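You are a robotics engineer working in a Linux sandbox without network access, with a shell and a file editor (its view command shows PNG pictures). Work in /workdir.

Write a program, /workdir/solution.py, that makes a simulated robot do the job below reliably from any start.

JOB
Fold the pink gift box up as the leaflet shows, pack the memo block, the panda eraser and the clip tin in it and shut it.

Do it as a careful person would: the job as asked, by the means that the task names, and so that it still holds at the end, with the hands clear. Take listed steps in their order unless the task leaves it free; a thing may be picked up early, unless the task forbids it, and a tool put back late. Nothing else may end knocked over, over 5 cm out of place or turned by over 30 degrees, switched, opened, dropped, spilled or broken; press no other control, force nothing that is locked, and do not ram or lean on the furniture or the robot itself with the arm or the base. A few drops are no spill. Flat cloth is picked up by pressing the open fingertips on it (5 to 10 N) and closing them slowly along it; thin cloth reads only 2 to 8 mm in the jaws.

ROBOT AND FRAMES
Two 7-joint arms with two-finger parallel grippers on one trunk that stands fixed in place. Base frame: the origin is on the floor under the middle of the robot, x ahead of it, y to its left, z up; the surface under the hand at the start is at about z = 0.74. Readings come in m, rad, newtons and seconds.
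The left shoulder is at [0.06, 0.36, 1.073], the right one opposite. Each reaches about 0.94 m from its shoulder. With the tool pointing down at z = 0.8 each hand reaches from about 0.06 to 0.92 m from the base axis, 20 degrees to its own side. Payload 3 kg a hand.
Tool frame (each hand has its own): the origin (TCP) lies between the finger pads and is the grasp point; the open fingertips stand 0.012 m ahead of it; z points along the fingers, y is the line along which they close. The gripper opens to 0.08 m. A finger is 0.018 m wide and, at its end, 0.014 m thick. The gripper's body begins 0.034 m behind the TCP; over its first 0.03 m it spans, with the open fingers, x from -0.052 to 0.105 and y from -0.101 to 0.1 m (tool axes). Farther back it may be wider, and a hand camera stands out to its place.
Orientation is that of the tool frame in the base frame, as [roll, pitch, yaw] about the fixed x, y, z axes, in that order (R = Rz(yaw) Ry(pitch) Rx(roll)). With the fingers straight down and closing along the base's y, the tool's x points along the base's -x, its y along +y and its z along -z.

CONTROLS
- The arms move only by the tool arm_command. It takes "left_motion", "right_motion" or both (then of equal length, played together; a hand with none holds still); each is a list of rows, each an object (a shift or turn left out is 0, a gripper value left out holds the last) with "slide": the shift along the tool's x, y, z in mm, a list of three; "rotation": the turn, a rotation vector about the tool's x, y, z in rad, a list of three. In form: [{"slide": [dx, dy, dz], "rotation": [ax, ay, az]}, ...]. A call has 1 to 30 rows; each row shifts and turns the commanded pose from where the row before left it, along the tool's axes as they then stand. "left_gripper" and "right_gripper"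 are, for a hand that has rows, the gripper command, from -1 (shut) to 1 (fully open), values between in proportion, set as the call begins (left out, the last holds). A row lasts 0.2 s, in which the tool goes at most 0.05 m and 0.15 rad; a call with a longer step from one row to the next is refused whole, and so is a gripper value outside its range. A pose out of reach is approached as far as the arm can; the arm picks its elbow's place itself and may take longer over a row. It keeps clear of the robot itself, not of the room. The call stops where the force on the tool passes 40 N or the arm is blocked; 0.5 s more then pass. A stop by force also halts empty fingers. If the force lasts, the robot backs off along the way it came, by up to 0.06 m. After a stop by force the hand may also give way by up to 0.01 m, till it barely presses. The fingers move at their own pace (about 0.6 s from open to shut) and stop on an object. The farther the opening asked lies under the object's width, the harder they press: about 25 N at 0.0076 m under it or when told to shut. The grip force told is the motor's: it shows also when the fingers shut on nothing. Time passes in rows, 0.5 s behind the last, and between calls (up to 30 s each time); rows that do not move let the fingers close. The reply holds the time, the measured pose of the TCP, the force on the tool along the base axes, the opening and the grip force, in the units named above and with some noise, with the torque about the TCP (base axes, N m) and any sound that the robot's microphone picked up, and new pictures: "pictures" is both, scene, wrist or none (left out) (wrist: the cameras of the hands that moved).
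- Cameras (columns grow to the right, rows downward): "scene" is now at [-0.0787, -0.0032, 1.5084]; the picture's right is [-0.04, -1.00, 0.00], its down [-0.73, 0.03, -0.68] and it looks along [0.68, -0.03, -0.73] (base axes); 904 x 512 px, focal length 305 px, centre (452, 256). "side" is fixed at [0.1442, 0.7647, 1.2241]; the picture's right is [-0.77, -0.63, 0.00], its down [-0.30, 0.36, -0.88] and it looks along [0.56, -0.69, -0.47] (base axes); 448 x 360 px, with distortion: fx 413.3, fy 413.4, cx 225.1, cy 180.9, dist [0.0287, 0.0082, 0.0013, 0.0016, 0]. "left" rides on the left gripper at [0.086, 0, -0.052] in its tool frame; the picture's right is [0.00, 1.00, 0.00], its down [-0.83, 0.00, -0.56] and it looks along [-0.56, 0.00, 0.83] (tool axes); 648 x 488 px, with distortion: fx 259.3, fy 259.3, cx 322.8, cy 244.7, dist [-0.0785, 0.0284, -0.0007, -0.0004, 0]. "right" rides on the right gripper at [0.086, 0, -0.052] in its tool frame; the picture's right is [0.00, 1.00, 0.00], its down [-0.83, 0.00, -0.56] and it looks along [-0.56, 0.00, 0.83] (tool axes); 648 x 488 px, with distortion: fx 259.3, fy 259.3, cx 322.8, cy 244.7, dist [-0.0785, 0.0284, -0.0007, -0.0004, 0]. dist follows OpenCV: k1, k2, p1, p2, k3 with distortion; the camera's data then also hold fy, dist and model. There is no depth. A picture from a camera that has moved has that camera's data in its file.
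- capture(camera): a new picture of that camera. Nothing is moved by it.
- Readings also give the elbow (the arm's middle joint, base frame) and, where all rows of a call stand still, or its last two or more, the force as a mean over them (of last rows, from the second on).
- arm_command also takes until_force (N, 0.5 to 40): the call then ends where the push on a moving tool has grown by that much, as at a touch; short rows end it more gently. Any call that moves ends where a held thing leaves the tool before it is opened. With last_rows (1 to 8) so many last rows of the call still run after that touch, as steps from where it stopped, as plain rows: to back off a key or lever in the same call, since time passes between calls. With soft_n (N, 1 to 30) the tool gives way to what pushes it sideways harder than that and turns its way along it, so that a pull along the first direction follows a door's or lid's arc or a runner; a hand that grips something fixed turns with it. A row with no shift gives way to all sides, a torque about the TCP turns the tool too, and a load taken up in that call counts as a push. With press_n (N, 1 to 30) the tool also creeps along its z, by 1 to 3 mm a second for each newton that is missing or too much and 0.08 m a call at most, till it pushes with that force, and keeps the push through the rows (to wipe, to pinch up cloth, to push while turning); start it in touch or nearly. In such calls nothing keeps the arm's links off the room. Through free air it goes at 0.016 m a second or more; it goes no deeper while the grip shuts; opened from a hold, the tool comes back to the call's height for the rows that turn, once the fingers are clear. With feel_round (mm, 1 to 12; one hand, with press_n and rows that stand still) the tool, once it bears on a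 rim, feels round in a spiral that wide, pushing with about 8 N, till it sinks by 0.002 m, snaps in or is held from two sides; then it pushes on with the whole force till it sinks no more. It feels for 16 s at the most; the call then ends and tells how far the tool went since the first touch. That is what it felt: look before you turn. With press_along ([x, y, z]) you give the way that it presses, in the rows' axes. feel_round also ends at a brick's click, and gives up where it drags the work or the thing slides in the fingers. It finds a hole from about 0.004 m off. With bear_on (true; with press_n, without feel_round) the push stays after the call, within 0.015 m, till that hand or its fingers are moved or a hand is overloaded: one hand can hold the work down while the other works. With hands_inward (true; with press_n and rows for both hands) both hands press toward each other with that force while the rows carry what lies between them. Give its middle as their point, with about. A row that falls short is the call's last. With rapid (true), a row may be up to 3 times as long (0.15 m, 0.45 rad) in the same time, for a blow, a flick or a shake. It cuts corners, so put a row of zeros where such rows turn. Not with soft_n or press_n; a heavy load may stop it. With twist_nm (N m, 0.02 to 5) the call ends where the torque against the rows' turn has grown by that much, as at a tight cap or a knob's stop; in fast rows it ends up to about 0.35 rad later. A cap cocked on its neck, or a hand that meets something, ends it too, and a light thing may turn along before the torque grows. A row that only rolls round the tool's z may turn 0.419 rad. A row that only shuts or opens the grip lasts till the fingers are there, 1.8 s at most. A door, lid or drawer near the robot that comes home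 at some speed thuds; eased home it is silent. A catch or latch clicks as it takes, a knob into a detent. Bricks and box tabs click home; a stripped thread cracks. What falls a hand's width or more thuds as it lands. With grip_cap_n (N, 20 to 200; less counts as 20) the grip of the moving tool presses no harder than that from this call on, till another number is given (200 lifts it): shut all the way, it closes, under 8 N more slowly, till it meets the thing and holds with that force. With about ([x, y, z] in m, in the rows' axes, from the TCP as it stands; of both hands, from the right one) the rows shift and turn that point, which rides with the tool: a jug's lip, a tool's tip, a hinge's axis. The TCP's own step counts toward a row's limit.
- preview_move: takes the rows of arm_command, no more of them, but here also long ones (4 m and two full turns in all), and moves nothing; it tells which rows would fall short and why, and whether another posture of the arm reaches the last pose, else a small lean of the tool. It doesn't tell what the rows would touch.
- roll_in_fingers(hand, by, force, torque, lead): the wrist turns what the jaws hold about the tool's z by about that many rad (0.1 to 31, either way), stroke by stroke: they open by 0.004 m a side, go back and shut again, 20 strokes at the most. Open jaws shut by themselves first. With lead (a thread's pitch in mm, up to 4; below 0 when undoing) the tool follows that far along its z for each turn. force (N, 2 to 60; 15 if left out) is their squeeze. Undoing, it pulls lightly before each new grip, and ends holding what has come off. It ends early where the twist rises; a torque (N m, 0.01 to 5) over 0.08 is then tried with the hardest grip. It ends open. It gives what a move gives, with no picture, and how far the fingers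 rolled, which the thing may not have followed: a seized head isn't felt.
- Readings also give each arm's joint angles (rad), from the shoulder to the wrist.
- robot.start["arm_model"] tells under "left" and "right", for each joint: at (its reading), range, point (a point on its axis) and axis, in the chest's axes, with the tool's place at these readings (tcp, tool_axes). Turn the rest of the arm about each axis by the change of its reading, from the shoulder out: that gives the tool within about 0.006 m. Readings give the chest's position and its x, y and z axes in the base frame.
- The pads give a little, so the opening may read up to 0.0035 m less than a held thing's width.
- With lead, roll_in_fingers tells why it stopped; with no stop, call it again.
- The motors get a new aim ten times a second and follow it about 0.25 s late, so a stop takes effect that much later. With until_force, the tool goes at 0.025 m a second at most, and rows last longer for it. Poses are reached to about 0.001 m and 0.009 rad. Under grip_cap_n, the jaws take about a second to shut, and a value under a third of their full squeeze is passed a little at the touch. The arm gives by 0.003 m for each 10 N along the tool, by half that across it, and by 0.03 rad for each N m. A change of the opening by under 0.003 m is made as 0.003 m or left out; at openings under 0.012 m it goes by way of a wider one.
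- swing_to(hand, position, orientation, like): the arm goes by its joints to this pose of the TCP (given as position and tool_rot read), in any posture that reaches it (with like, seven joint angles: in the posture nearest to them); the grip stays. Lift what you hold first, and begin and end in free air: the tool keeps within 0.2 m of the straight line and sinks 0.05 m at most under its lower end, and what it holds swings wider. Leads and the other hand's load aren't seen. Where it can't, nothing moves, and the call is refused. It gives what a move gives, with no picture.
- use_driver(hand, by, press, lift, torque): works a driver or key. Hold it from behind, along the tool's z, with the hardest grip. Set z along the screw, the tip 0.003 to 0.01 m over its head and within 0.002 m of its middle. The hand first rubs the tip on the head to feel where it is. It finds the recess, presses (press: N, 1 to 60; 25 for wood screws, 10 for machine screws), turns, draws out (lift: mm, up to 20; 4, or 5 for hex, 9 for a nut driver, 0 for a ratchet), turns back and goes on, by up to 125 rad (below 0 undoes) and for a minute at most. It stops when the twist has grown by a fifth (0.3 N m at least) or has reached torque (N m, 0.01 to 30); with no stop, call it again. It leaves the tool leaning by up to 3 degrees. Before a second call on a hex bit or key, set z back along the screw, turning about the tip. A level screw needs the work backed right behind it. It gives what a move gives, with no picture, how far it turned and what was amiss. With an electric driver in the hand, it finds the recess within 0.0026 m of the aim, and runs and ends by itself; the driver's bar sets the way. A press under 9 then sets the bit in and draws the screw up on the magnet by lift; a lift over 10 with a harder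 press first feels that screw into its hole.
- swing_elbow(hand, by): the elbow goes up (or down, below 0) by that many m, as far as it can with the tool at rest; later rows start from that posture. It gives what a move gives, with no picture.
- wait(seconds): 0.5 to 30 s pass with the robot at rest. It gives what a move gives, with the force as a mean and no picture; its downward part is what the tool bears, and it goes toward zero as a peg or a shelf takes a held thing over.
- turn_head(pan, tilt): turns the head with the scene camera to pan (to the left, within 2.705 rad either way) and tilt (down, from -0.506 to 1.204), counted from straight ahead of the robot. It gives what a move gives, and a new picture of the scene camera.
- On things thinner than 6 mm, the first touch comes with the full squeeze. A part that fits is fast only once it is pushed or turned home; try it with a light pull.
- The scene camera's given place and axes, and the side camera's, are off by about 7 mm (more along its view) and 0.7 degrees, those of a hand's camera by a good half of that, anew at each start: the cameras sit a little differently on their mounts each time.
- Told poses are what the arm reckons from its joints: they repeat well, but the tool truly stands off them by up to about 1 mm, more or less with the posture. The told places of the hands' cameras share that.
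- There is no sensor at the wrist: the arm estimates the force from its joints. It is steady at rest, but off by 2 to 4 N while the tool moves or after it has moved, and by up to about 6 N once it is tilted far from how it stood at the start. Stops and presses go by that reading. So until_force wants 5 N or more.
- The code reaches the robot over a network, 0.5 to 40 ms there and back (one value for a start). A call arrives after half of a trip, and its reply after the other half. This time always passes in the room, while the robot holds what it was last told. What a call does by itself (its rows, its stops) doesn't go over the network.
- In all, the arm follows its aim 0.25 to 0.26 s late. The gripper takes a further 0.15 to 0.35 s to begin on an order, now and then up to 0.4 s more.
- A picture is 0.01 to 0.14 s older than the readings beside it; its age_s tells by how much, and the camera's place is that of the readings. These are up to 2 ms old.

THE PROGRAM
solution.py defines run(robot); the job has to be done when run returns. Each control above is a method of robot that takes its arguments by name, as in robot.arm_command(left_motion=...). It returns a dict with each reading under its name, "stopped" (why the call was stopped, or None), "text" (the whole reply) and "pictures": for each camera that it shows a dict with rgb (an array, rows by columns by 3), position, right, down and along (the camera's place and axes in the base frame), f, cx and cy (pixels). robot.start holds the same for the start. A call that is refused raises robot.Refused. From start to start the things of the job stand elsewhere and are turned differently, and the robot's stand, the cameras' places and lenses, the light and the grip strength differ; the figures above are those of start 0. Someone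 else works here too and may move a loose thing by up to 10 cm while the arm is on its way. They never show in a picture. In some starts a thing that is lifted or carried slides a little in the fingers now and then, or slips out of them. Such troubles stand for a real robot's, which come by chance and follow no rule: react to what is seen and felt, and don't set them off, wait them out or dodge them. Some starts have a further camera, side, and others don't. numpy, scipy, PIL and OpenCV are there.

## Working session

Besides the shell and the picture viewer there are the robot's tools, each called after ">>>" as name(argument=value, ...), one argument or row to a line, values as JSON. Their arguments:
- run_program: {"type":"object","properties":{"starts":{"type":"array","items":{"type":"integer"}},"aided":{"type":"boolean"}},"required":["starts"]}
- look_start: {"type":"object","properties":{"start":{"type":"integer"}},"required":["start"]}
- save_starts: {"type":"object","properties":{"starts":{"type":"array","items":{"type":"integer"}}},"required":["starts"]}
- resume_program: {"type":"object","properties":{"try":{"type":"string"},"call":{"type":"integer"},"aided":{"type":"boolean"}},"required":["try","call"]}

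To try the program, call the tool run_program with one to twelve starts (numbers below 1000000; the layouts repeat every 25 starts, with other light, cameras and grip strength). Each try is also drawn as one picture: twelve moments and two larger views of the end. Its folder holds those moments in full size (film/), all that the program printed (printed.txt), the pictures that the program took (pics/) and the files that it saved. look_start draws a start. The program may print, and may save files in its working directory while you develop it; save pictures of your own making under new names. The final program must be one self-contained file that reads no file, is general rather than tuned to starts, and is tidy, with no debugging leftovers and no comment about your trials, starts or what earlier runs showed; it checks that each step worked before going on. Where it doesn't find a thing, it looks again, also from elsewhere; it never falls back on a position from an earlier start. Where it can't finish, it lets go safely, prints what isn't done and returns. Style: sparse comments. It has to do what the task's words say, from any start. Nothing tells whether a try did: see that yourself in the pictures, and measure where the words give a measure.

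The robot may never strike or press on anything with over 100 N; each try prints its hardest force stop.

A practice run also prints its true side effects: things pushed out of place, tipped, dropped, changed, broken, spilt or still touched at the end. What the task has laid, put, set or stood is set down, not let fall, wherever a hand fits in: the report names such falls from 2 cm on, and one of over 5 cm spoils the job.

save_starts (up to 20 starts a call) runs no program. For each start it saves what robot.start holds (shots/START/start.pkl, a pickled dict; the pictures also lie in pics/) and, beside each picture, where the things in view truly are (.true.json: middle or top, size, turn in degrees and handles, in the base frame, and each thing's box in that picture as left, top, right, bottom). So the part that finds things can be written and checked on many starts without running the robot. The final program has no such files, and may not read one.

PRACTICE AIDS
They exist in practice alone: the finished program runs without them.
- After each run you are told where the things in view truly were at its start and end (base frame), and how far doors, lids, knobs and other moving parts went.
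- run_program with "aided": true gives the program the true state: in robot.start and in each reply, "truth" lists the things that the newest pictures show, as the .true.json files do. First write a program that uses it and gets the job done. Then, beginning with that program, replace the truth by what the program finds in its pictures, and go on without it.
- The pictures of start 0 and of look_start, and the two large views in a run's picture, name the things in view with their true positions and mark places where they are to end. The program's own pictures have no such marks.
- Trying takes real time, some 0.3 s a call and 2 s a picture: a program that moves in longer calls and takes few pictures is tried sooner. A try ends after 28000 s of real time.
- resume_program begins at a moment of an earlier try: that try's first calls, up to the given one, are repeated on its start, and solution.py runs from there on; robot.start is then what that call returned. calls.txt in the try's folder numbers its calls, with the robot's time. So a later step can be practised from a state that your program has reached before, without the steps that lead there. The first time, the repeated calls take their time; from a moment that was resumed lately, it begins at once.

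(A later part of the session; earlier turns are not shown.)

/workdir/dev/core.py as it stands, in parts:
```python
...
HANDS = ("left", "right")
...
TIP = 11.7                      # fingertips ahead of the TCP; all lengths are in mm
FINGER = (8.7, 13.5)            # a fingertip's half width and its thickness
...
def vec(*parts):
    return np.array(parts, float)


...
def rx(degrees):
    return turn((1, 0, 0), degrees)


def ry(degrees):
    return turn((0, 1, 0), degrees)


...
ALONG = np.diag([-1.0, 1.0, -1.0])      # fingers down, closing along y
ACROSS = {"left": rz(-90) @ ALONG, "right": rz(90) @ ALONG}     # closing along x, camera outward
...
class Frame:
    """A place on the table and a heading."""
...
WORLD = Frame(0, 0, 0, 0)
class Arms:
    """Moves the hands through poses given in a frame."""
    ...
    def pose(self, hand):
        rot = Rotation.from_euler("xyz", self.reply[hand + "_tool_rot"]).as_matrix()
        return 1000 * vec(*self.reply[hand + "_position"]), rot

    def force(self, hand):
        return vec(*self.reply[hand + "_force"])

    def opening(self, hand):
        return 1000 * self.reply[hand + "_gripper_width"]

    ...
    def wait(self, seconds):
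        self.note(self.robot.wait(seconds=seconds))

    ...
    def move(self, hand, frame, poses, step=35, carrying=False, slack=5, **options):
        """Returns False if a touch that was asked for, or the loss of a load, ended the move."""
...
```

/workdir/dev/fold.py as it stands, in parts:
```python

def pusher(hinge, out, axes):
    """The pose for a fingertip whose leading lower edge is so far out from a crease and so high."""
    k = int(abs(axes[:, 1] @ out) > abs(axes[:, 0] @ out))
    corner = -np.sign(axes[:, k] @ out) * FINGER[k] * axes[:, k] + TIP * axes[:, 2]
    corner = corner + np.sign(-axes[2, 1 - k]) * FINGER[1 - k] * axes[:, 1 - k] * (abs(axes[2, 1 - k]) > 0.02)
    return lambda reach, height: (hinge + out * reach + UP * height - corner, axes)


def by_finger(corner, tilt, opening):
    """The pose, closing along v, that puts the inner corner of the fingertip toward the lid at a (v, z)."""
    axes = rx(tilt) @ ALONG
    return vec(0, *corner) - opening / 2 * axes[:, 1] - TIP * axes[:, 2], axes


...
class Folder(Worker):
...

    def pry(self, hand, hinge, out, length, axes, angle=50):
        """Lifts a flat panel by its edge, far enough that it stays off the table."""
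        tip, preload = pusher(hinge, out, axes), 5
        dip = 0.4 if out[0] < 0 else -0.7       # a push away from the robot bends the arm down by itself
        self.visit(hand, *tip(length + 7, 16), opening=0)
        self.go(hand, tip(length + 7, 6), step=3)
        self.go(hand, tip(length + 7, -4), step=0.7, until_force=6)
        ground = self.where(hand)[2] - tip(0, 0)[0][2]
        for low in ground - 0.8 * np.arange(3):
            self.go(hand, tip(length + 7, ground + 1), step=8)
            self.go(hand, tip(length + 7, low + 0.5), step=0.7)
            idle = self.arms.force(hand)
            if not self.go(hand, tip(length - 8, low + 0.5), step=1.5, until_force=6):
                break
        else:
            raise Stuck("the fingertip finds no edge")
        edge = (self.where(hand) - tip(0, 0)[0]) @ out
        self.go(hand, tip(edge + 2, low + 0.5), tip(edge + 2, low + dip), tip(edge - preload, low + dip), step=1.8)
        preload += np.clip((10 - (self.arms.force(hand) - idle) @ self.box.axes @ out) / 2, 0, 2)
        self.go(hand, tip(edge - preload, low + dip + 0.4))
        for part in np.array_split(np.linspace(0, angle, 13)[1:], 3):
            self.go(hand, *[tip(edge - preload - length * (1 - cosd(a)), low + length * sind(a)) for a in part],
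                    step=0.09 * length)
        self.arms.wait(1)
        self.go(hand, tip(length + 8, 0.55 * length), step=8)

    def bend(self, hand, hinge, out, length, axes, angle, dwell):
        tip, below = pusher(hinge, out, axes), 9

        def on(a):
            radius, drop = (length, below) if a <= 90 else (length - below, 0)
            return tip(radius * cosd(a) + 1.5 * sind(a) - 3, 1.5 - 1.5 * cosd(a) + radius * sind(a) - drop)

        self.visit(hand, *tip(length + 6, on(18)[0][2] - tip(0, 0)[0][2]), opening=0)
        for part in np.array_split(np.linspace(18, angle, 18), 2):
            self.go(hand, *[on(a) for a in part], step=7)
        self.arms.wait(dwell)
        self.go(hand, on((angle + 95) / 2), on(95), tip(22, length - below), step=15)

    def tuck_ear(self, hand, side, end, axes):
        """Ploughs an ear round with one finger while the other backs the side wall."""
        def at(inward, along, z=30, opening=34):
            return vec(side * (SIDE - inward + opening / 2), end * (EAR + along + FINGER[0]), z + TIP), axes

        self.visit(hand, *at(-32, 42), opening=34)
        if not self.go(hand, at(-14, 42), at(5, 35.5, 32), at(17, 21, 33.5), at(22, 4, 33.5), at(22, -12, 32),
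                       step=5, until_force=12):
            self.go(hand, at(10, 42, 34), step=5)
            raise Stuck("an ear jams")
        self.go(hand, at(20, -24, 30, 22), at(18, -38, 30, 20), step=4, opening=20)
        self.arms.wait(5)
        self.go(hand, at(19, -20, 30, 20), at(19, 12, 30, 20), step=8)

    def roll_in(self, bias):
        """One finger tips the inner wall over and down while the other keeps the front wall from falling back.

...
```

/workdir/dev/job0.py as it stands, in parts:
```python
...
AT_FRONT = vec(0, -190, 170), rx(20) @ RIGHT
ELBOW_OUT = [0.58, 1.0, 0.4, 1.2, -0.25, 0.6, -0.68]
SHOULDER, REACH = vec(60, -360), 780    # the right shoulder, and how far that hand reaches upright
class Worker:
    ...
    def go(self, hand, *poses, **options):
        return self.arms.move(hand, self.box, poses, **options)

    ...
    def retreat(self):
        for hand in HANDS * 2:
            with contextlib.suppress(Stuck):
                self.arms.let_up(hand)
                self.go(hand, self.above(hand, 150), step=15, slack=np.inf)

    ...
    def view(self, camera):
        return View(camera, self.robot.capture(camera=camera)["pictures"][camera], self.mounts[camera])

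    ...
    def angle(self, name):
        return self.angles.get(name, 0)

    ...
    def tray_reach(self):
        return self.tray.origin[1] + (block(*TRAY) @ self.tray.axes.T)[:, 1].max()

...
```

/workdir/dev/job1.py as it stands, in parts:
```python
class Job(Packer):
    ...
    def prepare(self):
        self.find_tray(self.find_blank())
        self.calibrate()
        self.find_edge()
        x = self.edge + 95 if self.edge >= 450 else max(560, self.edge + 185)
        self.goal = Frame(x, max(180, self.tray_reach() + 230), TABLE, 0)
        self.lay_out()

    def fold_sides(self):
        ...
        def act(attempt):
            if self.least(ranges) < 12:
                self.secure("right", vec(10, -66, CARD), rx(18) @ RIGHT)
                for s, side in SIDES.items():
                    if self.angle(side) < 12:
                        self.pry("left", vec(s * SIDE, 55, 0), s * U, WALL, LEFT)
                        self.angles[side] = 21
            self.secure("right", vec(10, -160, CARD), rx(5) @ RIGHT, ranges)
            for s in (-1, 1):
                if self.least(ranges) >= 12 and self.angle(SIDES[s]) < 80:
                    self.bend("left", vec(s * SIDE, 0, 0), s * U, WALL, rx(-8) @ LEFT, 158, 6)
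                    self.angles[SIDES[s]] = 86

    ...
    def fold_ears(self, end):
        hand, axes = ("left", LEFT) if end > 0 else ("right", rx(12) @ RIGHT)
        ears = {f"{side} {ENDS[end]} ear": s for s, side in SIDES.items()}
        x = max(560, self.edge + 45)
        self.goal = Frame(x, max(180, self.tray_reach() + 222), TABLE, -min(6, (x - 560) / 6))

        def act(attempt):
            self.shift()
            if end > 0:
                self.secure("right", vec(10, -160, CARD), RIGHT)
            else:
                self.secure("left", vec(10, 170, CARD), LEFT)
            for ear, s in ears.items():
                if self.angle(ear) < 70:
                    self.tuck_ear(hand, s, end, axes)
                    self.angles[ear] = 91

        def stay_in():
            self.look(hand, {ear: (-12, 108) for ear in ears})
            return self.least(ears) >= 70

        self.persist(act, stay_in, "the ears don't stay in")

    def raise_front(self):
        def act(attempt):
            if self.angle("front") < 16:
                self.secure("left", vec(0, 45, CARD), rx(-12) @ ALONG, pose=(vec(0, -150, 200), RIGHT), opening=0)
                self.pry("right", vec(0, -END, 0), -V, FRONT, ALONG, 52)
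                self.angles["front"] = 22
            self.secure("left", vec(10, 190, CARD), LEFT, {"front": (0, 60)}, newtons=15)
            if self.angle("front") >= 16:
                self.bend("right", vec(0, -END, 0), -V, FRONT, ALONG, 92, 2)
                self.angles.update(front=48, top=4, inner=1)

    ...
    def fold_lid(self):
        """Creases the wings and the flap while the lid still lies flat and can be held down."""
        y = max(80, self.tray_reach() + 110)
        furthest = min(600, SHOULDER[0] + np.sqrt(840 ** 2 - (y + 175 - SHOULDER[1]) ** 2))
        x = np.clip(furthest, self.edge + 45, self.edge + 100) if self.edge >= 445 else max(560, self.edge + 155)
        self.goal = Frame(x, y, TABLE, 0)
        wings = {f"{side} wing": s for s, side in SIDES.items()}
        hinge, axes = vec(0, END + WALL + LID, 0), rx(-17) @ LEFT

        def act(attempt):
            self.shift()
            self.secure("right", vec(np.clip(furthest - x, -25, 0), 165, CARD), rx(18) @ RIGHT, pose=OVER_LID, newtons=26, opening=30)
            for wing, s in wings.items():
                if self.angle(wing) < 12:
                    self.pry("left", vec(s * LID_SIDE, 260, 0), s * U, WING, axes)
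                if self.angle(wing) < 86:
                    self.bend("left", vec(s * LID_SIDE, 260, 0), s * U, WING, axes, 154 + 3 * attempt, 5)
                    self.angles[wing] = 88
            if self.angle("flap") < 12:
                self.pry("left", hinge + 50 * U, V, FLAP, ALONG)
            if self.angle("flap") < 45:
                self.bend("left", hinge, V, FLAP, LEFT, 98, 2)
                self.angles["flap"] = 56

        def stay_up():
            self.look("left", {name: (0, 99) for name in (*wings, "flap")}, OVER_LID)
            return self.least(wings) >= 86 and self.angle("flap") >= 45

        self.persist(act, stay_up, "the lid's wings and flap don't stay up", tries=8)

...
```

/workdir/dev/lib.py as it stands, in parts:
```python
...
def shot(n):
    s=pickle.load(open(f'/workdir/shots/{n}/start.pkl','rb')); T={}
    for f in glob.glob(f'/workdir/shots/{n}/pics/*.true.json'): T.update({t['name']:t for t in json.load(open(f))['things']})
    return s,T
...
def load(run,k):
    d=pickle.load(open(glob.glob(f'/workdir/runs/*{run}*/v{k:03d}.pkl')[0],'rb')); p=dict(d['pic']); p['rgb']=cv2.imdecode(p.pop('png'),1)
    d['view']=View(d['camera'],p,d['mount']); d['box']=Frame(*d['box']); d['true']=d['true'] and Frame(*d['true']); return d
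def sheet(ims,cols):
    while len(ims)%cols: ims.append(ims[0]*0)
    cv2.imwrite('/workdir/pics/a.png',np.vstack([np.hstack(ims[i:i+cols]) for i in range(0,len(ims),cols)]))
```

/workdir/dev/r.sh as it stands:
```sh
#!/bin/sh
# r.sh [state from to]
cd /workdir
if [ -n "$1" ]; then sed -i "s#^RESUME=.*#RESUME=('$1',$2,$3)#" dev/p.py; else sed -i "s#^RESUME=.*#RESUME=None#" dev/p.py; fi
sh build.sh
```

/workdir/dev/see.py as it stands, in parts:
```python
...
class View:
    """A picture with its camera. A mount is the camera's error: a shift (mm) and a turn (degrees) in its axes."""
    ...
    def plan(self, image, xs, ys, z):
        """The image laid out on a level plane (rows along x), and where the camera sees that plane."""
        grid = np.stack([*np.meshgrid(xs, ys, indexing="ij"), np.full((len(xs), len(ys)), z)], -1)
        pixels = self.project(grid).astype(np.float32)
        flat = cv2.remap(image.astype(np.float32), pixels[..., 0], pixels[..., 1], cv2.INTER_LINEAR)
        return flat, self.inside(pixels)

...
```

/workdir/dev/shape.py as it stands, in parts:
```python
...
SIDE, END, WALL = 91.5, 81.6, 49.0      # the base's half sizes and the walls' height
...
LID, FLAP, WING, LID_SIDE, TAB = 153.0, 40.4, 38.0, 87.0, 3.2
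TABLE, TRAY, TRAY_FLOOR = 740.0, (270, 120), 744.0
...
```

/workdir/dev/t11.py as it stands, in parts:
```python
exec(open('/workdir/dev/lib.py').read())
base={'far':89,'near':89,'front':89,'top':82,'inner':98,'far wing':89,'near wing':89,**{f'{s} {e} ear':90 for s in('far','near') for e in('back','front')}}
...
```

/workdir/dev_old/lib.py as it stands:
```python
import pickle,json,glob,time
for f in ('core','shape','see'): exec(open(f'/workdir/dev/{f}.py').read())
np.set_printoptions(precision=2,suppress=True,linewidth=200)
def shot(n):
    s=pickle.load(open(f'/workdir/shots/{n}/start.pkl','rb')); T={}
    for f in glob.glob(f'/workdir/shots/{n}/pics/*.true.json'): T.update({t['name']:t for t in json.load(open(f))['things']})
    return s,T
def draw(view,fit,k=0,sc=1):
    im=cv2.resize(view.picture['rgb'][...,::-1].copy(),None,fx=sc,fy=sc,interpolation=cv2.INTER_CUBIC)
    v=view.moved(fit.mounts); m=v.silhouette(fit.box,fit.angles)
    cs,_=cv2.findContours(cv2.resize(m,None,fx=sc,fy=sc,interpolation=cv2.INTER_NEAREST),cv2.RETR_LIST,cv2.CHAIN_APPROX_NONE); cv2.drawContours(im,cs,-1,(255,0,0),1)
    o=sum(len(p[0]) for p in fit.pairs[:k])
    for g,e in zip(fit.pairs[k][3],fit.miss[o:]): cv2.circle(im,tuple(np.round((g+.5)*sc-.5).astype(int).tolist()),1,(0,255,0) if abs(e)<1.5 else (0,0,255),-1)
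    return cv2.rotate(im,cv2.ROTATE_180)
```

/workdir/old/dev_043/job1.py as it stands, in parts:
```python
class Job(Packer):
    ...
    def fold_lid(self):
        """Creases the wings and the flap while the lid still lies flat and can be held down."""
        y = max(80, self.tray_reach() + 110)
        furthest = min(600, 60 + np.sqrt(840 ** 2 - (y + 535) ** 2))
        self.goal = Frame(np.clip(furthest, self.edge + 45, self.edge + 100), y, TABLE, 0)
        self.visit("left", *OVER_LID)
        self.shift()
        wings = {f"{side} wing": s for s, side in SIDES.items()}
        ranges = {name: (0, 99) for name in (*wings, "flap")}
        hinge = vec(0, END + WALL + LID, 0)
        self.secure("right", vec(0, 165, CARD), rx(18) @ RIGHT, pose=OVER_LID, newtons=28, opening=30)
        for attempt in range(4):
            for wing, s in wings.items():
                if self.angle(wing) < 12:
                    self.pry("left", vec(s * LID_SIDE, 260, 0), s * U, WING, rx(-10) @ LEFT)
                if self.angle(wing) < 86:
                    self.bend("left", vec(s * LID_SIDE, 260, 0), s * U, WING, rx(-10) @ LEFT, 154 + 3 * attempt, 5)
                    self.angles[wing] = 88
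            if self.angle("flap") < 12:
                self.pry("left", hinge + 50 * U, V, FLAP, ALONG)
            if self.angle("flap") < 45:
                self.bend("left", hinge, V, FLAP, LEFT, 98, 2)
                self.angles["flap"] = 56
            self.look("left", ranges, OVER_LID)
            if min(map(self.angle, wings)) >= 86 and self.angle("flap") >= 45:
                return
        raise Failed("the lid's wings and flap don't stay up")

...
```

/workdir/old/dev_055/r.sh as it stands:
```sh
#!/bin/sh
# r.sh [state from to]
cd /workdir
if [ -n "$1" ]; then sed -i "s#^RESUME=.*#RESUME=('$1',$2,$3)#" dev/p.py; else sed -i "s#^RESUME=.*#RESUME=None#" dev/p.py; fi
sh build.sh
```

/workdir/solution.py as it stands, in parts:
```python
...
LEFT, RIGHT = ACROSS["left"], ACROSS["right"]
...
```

View /workdir/runs/057_start54/film.png

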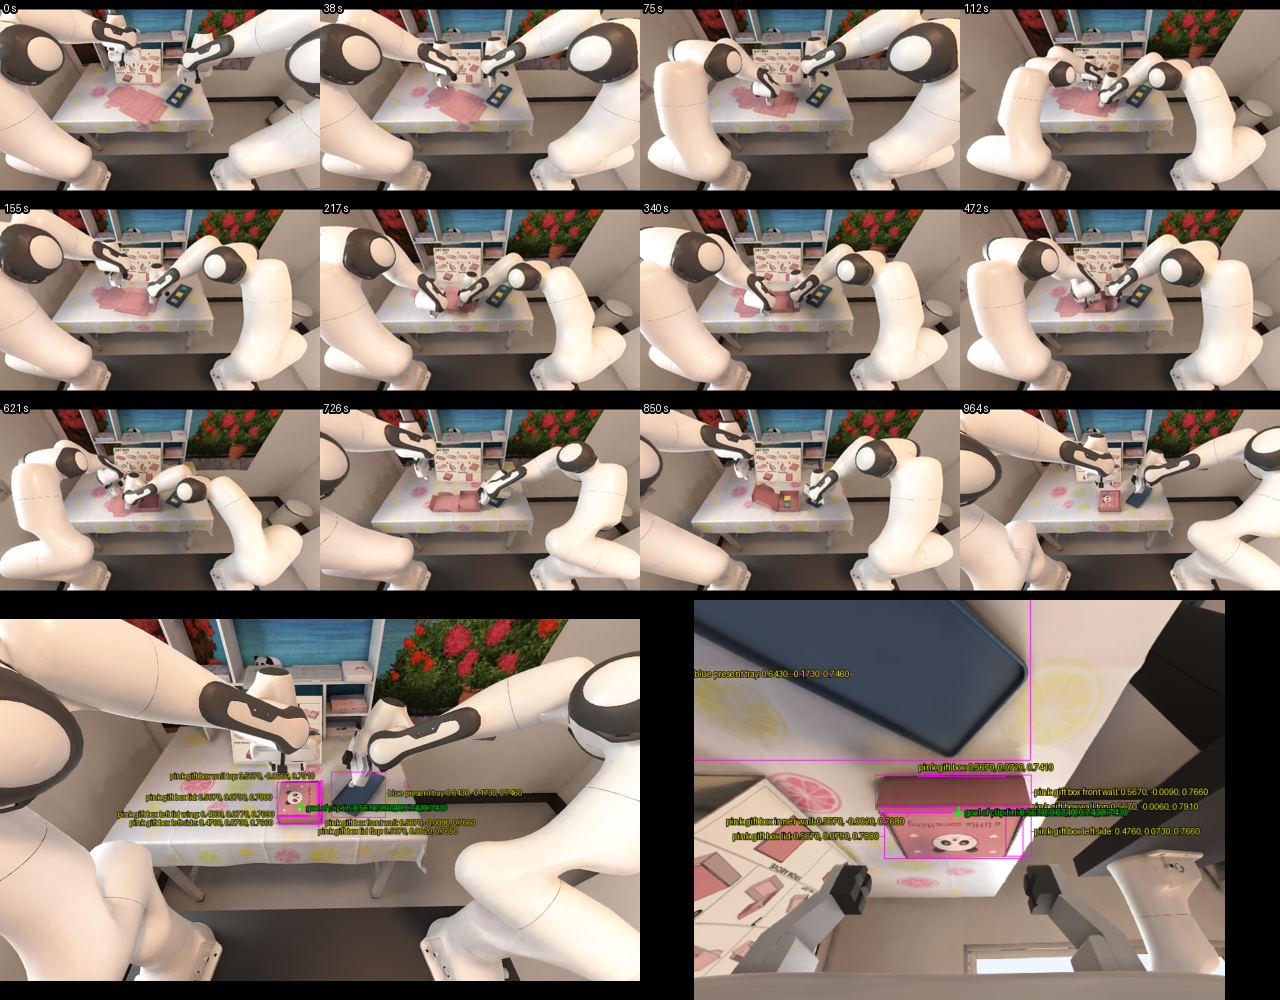

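```bash
cd /workdir; cat > dev/t22.py <<'EOF'
exec(open('/workdir/dev/lib.py').read())
ims=[]
for n in (4,7,19,20,9,11,13,14,15,17,18,22):
    s,T=shot(n); v=View('scene',s['pictures']['scene'],np.zeros(6))
    xs,ys=np.arange(1100,300,-4.),np.arange(600,-400,-4.)
    im=np.clip(v.plan(s['pictures']['scene']['rgb'],xs,ys,740)[0],0,255).astype(np.uint8)[...,::-1].copy()
    for x in (400,800,900): cv2.line(im,(0,int((1100-x)/4)),(20,int((1100-x)/4)),(0,0,255),1); cv2.line(im,(230,int((1100-x)/4)),(250,int((1100-x)/4)),(0,0,255),1)
    cv2.putText(im,str(n),(22,14),0,.5,(255,0,0),2); ims.append(im)
sheet(ims,4)
EOF
python dev/t22.py
```

```text
(no output)
```

View /workdir/pics/a.png

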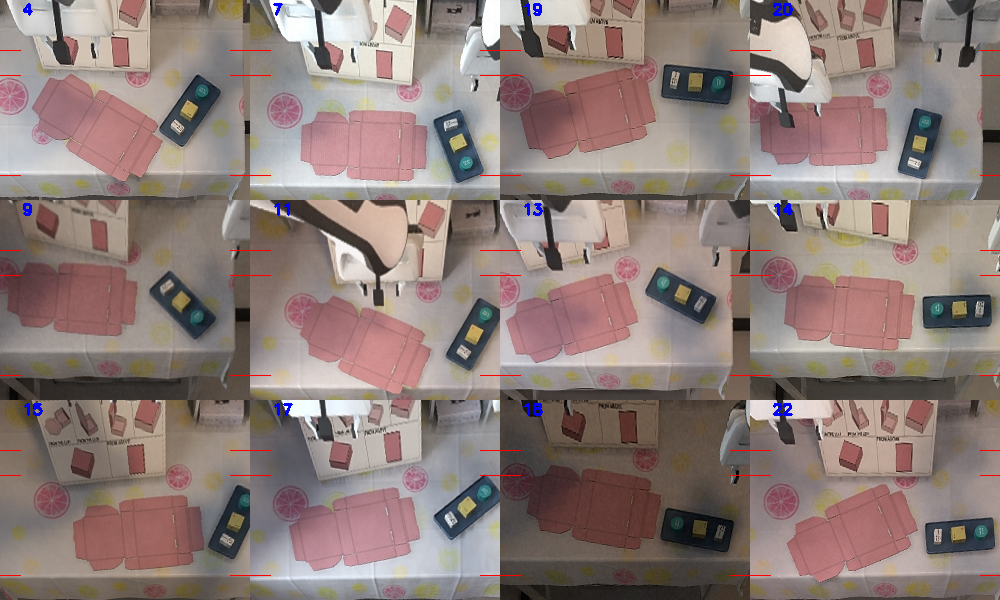

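```bash
cd /workdir; cat dev/core.py > solution.py; cat >> solution.py <<'EOF'

def run(robot):
    a=Arms(robot); LEFT=ACROSS['left']
    def leaf(r): return [(t['centre'],t['yaw']) for t in r.get('truth') or [] if 'leaflet' in t['name']]
    for y,Q in ((235,LEFT),(340,rx(-17)@LEFT)):
        a.move('left',WORLD,[(vec(620,y,900),Q),(vec(660,y,740+TIP+9),Q)],opening=0)
        hit=not a.move('left',WORLD,[(vec(790,y,740+TIP+9),Q)],step=5,until_force=5)
        print(y,hit,a.pose('left')[0].round(),a.force('left'),end=' | ')
        a.move('left',WORLD,[(vec(660,y,740+TIP+12),Q)])
    a.move('left',WORLD,[(vec(560,200,1000),ry(-35)@ALONG)])
    print(leaf(robot.capture(camera='left')),leaf(robot.capture(camera='scene')))
EOF
```

```text
(no output)
```

>>> run_program(
  starts=[11,15],
  aided=true,
)

```text
start 11: the program ran to its end; ended at 22 s after 9 calls; force stops 0; side effects: none; picture: runs/058_start11/film.png
truly, at the start (base frame, m): pink gift box middle [0.497, 0.073, 0.741], turned -23.0 degrees; memo block middle [0.553, -0.297, 0.753], turned 63.0 degrees; pink gift box inside top [0.498, 0.075, 0.743], turned -23.0 degrees; panda eraser middle [0.484, -0.257, 0.752], turned 54.0 degrees; clip tin middle [0.629, -0.341, 0.753], turned 60.0 degrees; pink gift box front wall middle [0.456, -0.025, 0.741], turned to -0.0 degrees (shut 90.0, open 0.0); pink gift box wall top middle [0.445, -0.051, 0.741], turned to -0.0 degrees (shut 90.0, open 0.0); pink gift box left side middle [0.39, 0.118, 0.741], turned to 0.0 degrees (shut 90.0, open 0.0); pink gift box right side middle [0.604, 0.028, 0.741], turned to 0.0 degrees (shut 90.0, open 0.0); pink gift box inner wall middle [0.434, -0.076, 0.741], turned to 0.0 degrees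 (shut 90.0, open 0.0); pink gift box back wall middle [0.539, 0.171, 0.741], turned to -0.0 degrees (shut 90.0, open 0.0); pink gift box left front ear middle [0.349, 0.019, 0.741], turned to -0.0 degrees (shut 90.0, open 0.0); pink gift box right front ear middle [0.562, -0.071, 0.741], turned to -0.0 degrees (shut 90.0, open 0.0); pink gift box left back ear middle [0.432, 0.216, 0.741], turned to 0.0 degrees (shut 90.0, open 0.0); pink gift box right back ear middle [0.645, 0.125, 0.741], turned to 0.0 degrees (shut 90.0, open 0.0); blue present tray middle [0.56, -0.301, 0.746], turned -30.0 degrees
truly, at the end (base frame, m): pink gift box middle [0.497, 0.073, 0.741], turned -23.0 degrees; memo block middle [0.553, -0.297, 0.753], turned 63.0 degrees; pink gift box inside top [0.498, 0.075, 0.743], turned -23.0 degrees; panda eraser middle [0.484, -0.257, 0.752], turned 54.0 degrees; clip tin middle [0.629, -0.341, 0.753], turned 60.0 degrees; pink gift box back wall middle [0.539, 0.171, 0.741], turned to -0.0 degrees (shut 90.0, open 0.0); pink gift box lid middle [0.578, 0.264, 0.741], turned to 0.0 degrees (shut 90.0, open 0.0); pink gift box right back ear middle [0.645, 0.125, 0.741], turned to 0.0 degrees (shut 90.0, open 0.0); pink gift box right lid wing middle [0.677, 0.225, 0.741], turned to 0.0 degrees (shut 90.0, open 0.0); pink gift box left back ear middle [0.432, 0.216, 0.741], turned to 0.0 degrees (shut 90.0, open 0.0); pink gift box left lid wing middle [0.482, 0.308, 0.741], turned to 0.0 degrees (shut 90.0, open 0.0); pink gift box lid flap middle [0.616, 0.353, 0.741], turned to 0.0 degrees (shut 90.0, open 0.0); pink gift box right side middle [0.604, 0.028, 0.741], turned to 0.0 degrees (shut 90.0, open 0.0); blue present tray middle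 [0.56, -0.301, 0.746], turned -30.0 degrees; pink gift box left side middle [0.39, 0.118, 0.741], turned to 0.0 degrees (shut 90.0, open 0.0); pink gift box front wall middle [0.456, -0.025, 0.741], turned to -0.0 degrees (shut 90.0, open 0.0)
truly, parts that move: pink gift box front wall turns from 90 (shut) to 0 (open) degrees: -0 at the start, -0 to -0 on the way, -0 at the end; pink gift box wall top turns from 90 (shut) to 0 (open) degrees: -0 at the start, -0 to -0 on the way, -0 at the end; pink gift box left side turns from 90 (shut) to 0 (open) degrees: 0 at the start, 0 to 0 on the way, 0 at the end; pink gift box right side turns from 90 (shut) to 0 (open) degrees: 0 at the start, 0 to 0 on the way, 0 at the end; pink gift box inner wall turns from 90 (shut) to 0 (open) degrees: 0 at the start, 0 to 0 on the way, 0 at the end; pink gift box back wall turns from 90 (shut) to 0 (open) degrees: -0 at the start, -0 to -0 on the way, -0 at the end; pink gift box left front ear turns from 90 (shut) to 0 (open) degrees: -0 at the start, -0 to -0 on the way, -0 at the end; pink gift box right front ear turns from 90 (shut) to 0 (open) degrees: -0 at the start, -0 to -0 on the way, -0 at the end
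235 True [716. 235. 761.] [-0.6 -1.   0.4] | 340 False [790. 340. 761.] [ 1.3 -0.1  0.2] | [] []

start 15: the program ran to its end; ended at 25 s after 9 calls; force stops 0; side effects: none; picture: runs/058_start15/film.png
truly, at the start (base frame, m): pink gift box middle [0.573, -0.025, 0.741], turned 5.0 degrees; memo block middle [0.601, -0.338, 0.753], turned 67.0 degrees; pink gift box inside top [0.572, -0.023, 0.743], turned 5.0 degrees; panda eraser middle [0.529, -0.303, 0.752], turned 58.0 degrees; clip tin middle [0.68, -0.377, 0.753], turned 64.0 degrees; blue present tray middle [0.608, -0.341, 0.746], turned -26.0 degrees; pink gift box back wall middle [0.563, 0.081, 0.741], turned to -0.0 degrees (shut 90.0, open 0.0); pink gift box right side middle [0.688, -0.014, 0.741], turned to 0.0 degrees (shut 90.0, open 0.0); pink gift box right back ear middle [0.679, 0.091, 0.741], turned to 0.0 degrees (shut 90.0, open 0.0); pink gift box inner wall middle [0.587, -0.186, 0.741], turned to 0.0 degrees (shut 90.0, open 0.0); pink gift box wall top middle [0.585, -0.158, 0.741], turned to -0.0 degrees (shut 90.0, open 0.0); pink gift box front wall middle [0.582, -0.131, 0.741], turned to -0.0 degrees (shut 90.0, open 0.0); pink gift box left side middle [0.457, -0.035, 0.741], turned to 0.0 degrees (shut 90.0, open 0.0); pink gift box left back ear middle [0.448, 0.07, 0.741], turned to 0.0 degrees (shut 90.0, open 0.0); pink gift box lid middle [0.554, 0.182, 0.741], turned to 0.0 degrees (shut 90.0, open 0.0); pink gift box left front ear middle [0.467, -0.142, 0.741], turned to -0.0 degrees (shut 90.0, open 0.0)
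truly, at the end (base frame, m): pink gift box middle [0.573, -0.025, 0.741], turned 5.0 degrees; memo block middle [0.601, -0.338, 0.753], turned 67.0 degrees; pink gift box inside top [0.572, -0.023, 0.743], turned 5.0 degrees; panda eraser middle [0.529, -0.303, 0.752], turned 58.0 degrees; clip tin middle [0.68, -0.377, 0.753], turned 64.0 degrees; pink gift box lid middle [0.554, 0.182, 0.741], turned to 0.0 degrees (shut 90.0, open 0.0); pink gift box lid flap middle [0.545, 0.278, 0.741], turned to 0.0 degrees (shut 90.0, open 0.0); pink gift box right lid wing middle [0.659, 0.194, 0.741], turned to 0.0 degrees (shut 90.0, open 0.0); pink gift box left lid wing middle [0.448, 0.175, 0.741], turned to 0.0 degrees (shut 90.0, open 0.0); pink gift box back wall middle [0.563, 0.081, 0.741], turned to -0.0 degrees (shut 90.0, open 0.0); blue present tray middle [0.608, -0.341, 0.746], turned -26.0 degrees; pink gift box right back ear middle [0.679, 0.091, 0.741], turned to 0.0 degrees (shut 90.0, open 0.0); pink gift box left back ear middle [0.448, 0.07, 0.741], turned to 0.0 degrees (shut 90.0, open 0.0); pink gift box inner wall middle [0.587, -0.186, 0.741], turned to 0.0 degrees (shut 90.0, open 0.0); pink gift box right side middle [0.688, -0.014, 0.741], turned to 0.0 degrees (shut 90.0, open 0.0); pink gift box left side middle [0.457, -0.035, 0.741], turned to 0.0 degrees (shut 90.0, open 0.0)
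truly, parts that move: pink gift box back wall turns from 90 (shut) to 0 (open) degrees: -0 at the start, -0 to -0 on the way, -0 at the end; pink gift box right side turns from 90 (shut) to 0 (open) degrees: 0 at the start, 0 to 0 on the way, 0 at the end; pink gift box right back ear turns from 90 (shut) to 0 (open) degrees: 0 at the start, 0 to 0 on the way, 0 at the end; pink gift box inner wall turns from 90 (shut) to 0 (open) degrees: 0 at the start, 0 to 0 on the way, 0 at the end; pink gift box wall top turns from 90 (shut) to 0 (open) degrees: -0 at the start, -0 to -0 on the way, -0 at the end; pink gift box front wall turns from 90 (shut) to 0 (open) degrees: -0 at the start, -0 to -0 on the way, -0 at the end; pink gift box left side turns from 90 (shut) to 0 (open) degrees: 0 at the start, 0 to 0 on the way, 0 at the end; pink gift box left back ear turns from 90 (shut) to 0 (open) degrees: 0 at the start, 0 to 0 on the way, 0 at the end
235 False [790. 235. 760.] [0.  0.3 2.1] | 340 False [790. 339. 761.] [ 0.2 -0.7 -0.3] | [] []
```

```bash
cd /workdir; ls runs/058_start15/film runs/058_start15/pics; python - <<'EOF'
import cv2,glob,numpy as np
ims=[]
for r in ('058_start15','058_start11'):
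    fs=sorted(glob.glob(f'/workdir/runs/{r}/film/*.png'))
    ims.append(np.hstack([cv2.resize(cv2.imread(fs[i]),(904,512))[60:330,280:600] for i in (0,4,5,9)]))
cv2.imwrite('/workdir/pics/a.png',np.vstack(ims))
EOF
```

```text
runs/058_start15/film:
00_0s.png
01_0s.png
02_10s.png
03_10s.png
04_20s.png
05_20s.png
06_25s.png
07_25s.png
08_25s.png
09_25s.png
10_25s.png
11_25s.png

runs/058_start15/pics:
000_left.json
000_left.png
000_right.json
000_right.png
000_scene.json
000_scene.png
000_side.json
000_side.png
011_left.json
011_left.png
012_scene.json
012_scene.png
```

View /workdir/pics/a.png

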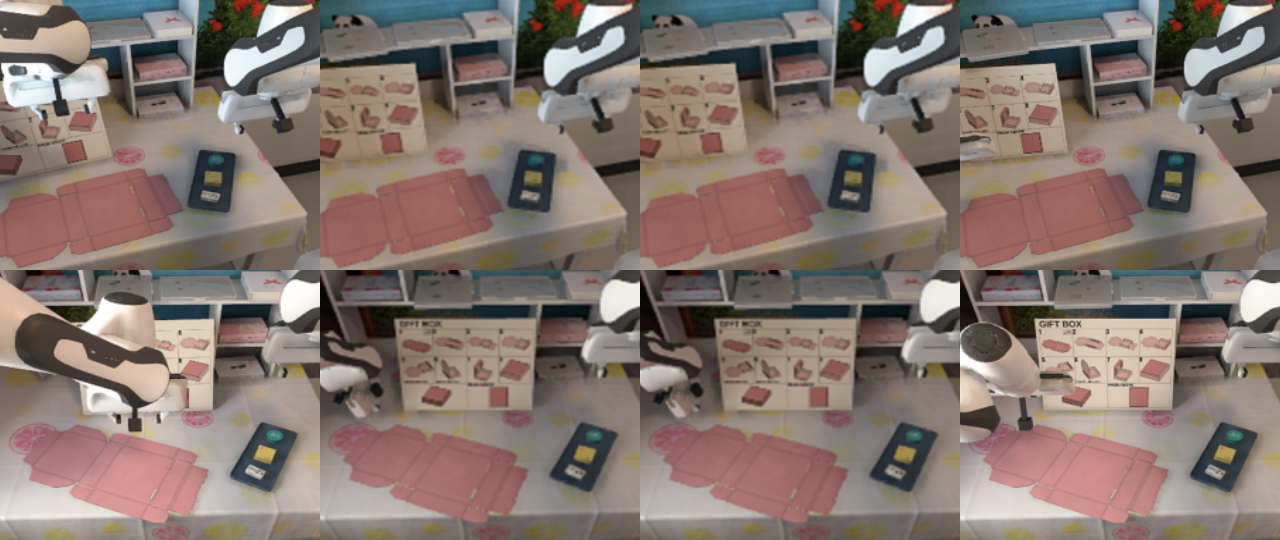

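```bash
cd /workdir; cat > dev/t23.py <<'EOF'
exec(open('/workdir/dev/lib.py').read())
ims=[]
for r,c in (('058_start15','011_left'),('058_start15','012_scene'),('058_start11','011_left')):
    f=glob.glob(f'/workdir/runs/{r}/pics/*{c[3:]}.png'); f=sorted(f)[-1]; p=json.load(open(f[:-4]+'.json')); p['rgb']=cv2.imread(f)[...,::-1]
    v=View('scene',p,np.zeros(6))
    xs,ys=np.arange(1100,300,-2.),np.arange(600,-200,-2.)
    im=np.clip(v.plan(p['rgb'],xs,ys,740)[0],0,255).astype(np.uint8)[...,::-1].copy()
    for x in (400,700,800,900): cv2.line(im,(0,int((1100-x)/2)),(400,int((1100-x)/2)),(0,0,255),1)
    for y in (235,340): cv2.line(im,(int((600-y)/2),0),(int((600-y)/2),400),(255,0,0),1)
    ims.append(im)
sheet(ims,3)
EOF
python dev/t23.py
```

```text
(no output)
```

View /workdir/pics/a.png

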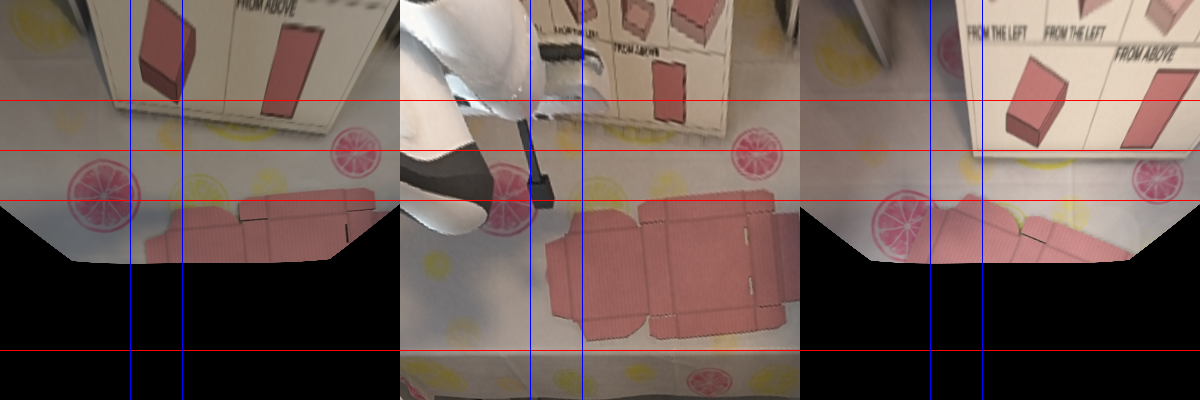

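```bash
cd /workdir; python - <<'EOF'
import cv2,glob,numpy as np
ims=[]
for r in ('058_start15','058_start11'):
    fs=sorted(glob.glob(f'/workdir/runs/{r}/pics/*scene.png'))
    ims.append(np.hstack([cv2.imread(f)[80:330,150:600] for f in fs]))
cv2.imwrite('/workdir/pics/a.png',np.vstack(ims))
EOF
```

```text
(no output)
```

View /workdir/pics/a.png

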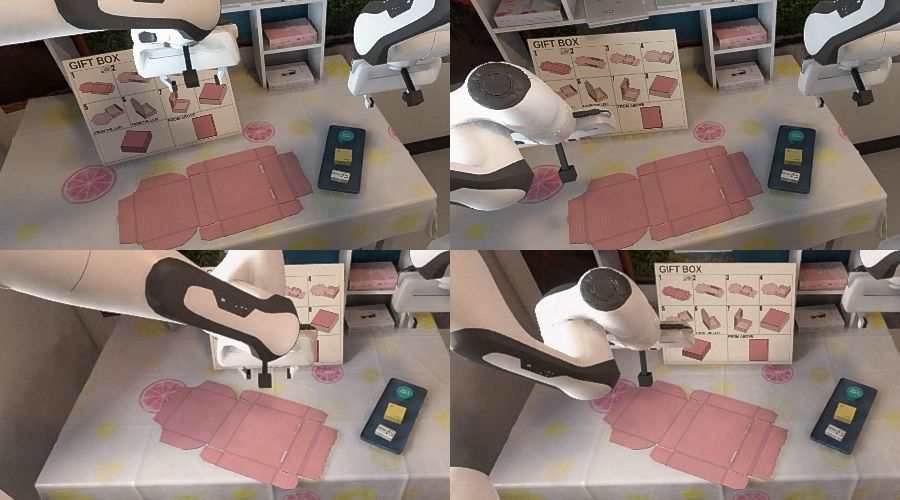

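```bash
cd /workdir; python - <<'EOF'
def sub(f,a,b):
    s=open('dev/'+f).read(); assert s.count(a)==1,(f,a); open('dev/'+f,'w').write(s.replace(a,b))
sub('fold.py','''def pusher(hinge, out, axes):
    """The pose for a fingertip whose leading lower edge is so far out from a crease and so high."""''','''def pusher(hinge, out, axes, opening=0):
    """The pose for a fingertip whose leading lower edge is so far out from a crease and so high.

    Open jaws push with the pad of the outer finger."""''')
sub('fold.py','''    corner = -np.sign(axes[:, k] @ out) * FINGER[k] * axes[:, k] + TIP * axes[:, 2]''','''    corner = np.sign(axes[:, k] @ out) * (opening / 2 or -FINGER[k]) * axes[:, k] + TIP * axes[:, 2]''')
sub('fold.py','''def by_finger(''','''def from_side(side, tilt):
    """The left hand's axes and opening. It hooks far panels, which keeps its body off what stands behind the box."""
    return (ry(4) @ rx(tilt) @ LEFT, 80) if side > 0 else (rx(tilt) @ LEFT, 0)


def by_finger(''')
sub('fold.py','''    def pry(self, hand, hinge, out, length, axes, angle=50):''','''    def pry(self, hand, hinge, out, length, axes, opening=0, angle=50):''')
sub('fold.py','''tip, preload = pusher(hinge, out, axes), 5''','''tip, preload = pusher(hinge, out, axes, opening), 5''')
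sub('fold.py','''*tip(length + 7, 16), opening=0)''','''*tip(length + 7, 16), opening=opening)''')
sub('fold.py','''    def bend(self, hand, hinge, out, length, axes, angle, dwell):
        tip, below = pusher(hinge, out, axes), 9''','''    def bend(self, hand, hinge, out, length, axes, opening=0, *, angle, dwell):
        tip, below = pusher(hinge, out, axes, opening), 9''')
sub('fold.py','''tip(0, 0)[0][2]), opening=0)''','''tip(0, 0)[0][2]), opening=opening)''')
sub('fold.py','''        self.go(hand, at(20, -24, 30, 22), at(18, -38, 30, 20), step=4, opening=20)
        self.arms.wait(5)
        self.go(hand, at(19, -20, 30, 20), at(19, 12, 30, 20), step=8)
''','''        try:
            self.go(hand, at(20, -24, 30, 22), at(18, -38, 30, 20), step=4, opening=20)
            self.arms.wait(5)
        finally:
            self.go(hand, at(19, -20, 30, 20), at(19, 12, 30, 20), step=8)
''')
sub('job0.py','''for hand in HANDS * 2:''','''for hand in sorted(HANDS, key=self.arms.bearing.__contains__) * 2:''')
sub('job0.py','''ELBOW_OUT =''','''NEAREST = 552                           # the least x of the box that leaves both arms room
ELBOW_OUT =''')
sub('job1.py','''max(560, self.edge + 185)''','''max(NEAREST, self.edge + 185)''')
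sub('job1.py','''s * U, WALL, LEFT)''','''s * U, WALL, *from_side(s, 0))''')
sub('job1.py','''WALL, rx(-8) @ LEFT, 158, 6)''','''WALL, *from_side(s, -8), angle=158, dwell=6)''')
sub('job1.py','''        x = max(560, self.edge + 45)
        self.goal = Frame(x, max(180, self.tray_reach() + 222), TABLE, -min(6, (x - 560) / 6))''','''        x = max(NEAREST, self.edge + 45)
        self.goal = Frame(x, max(180, self.tray_reach() + 222), TABLE, -np.clip((x - 560) / 6, 0, 6))''')
sub('job1.py','''FRONT, ALONG, 52)''','''FRONT, ALONG, angle=52)''')
sub('job1.py','''FRONT, ALONG, 92, 2)''','''FRONT, ALONG, angle=92, dwell=2)''')
sub('job1.py','''max(560, self.edge + 155)''','''max(NEAREST, self.edge + 155)''')
sub('job1.py','''        hinge, axes = vec(0, END + WALL + LID, 0), rx(-17) @ LEFT
''','''        hinge = vec(0, END + WALL + LID, 0)
''')
sub('job1.py','''                if self.angle(wing) < 12:
                    self.pry("left", vec(s * LID_SIDE, 260, 0), s * U, WING, axes)
                if self.angle(wing) < 86:
                    self.bend("left", vec(s * LID_SIDE, 260, 0), s * U, WING, axes, 154 + 3 * attempt, 5)''','''                stroke = "left", vec(s * LID_SIDE, 260, 0), s * U, WING, *from_side(s, -17)
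                if self.angle(wing) < 12:
                    self.pry(*stroke)
                if self.angle(wing) < 86:
                    self.bend(*stroke, angle=154 + 3 * attempt, dwell=5)''')
sub('job1.py','''FLAP, LEFT, 98, 2)''','''FLAP, LEFT, angle=98, dwell=2)''')
EOF
dev/r.sh
```

```text
(no output)
```

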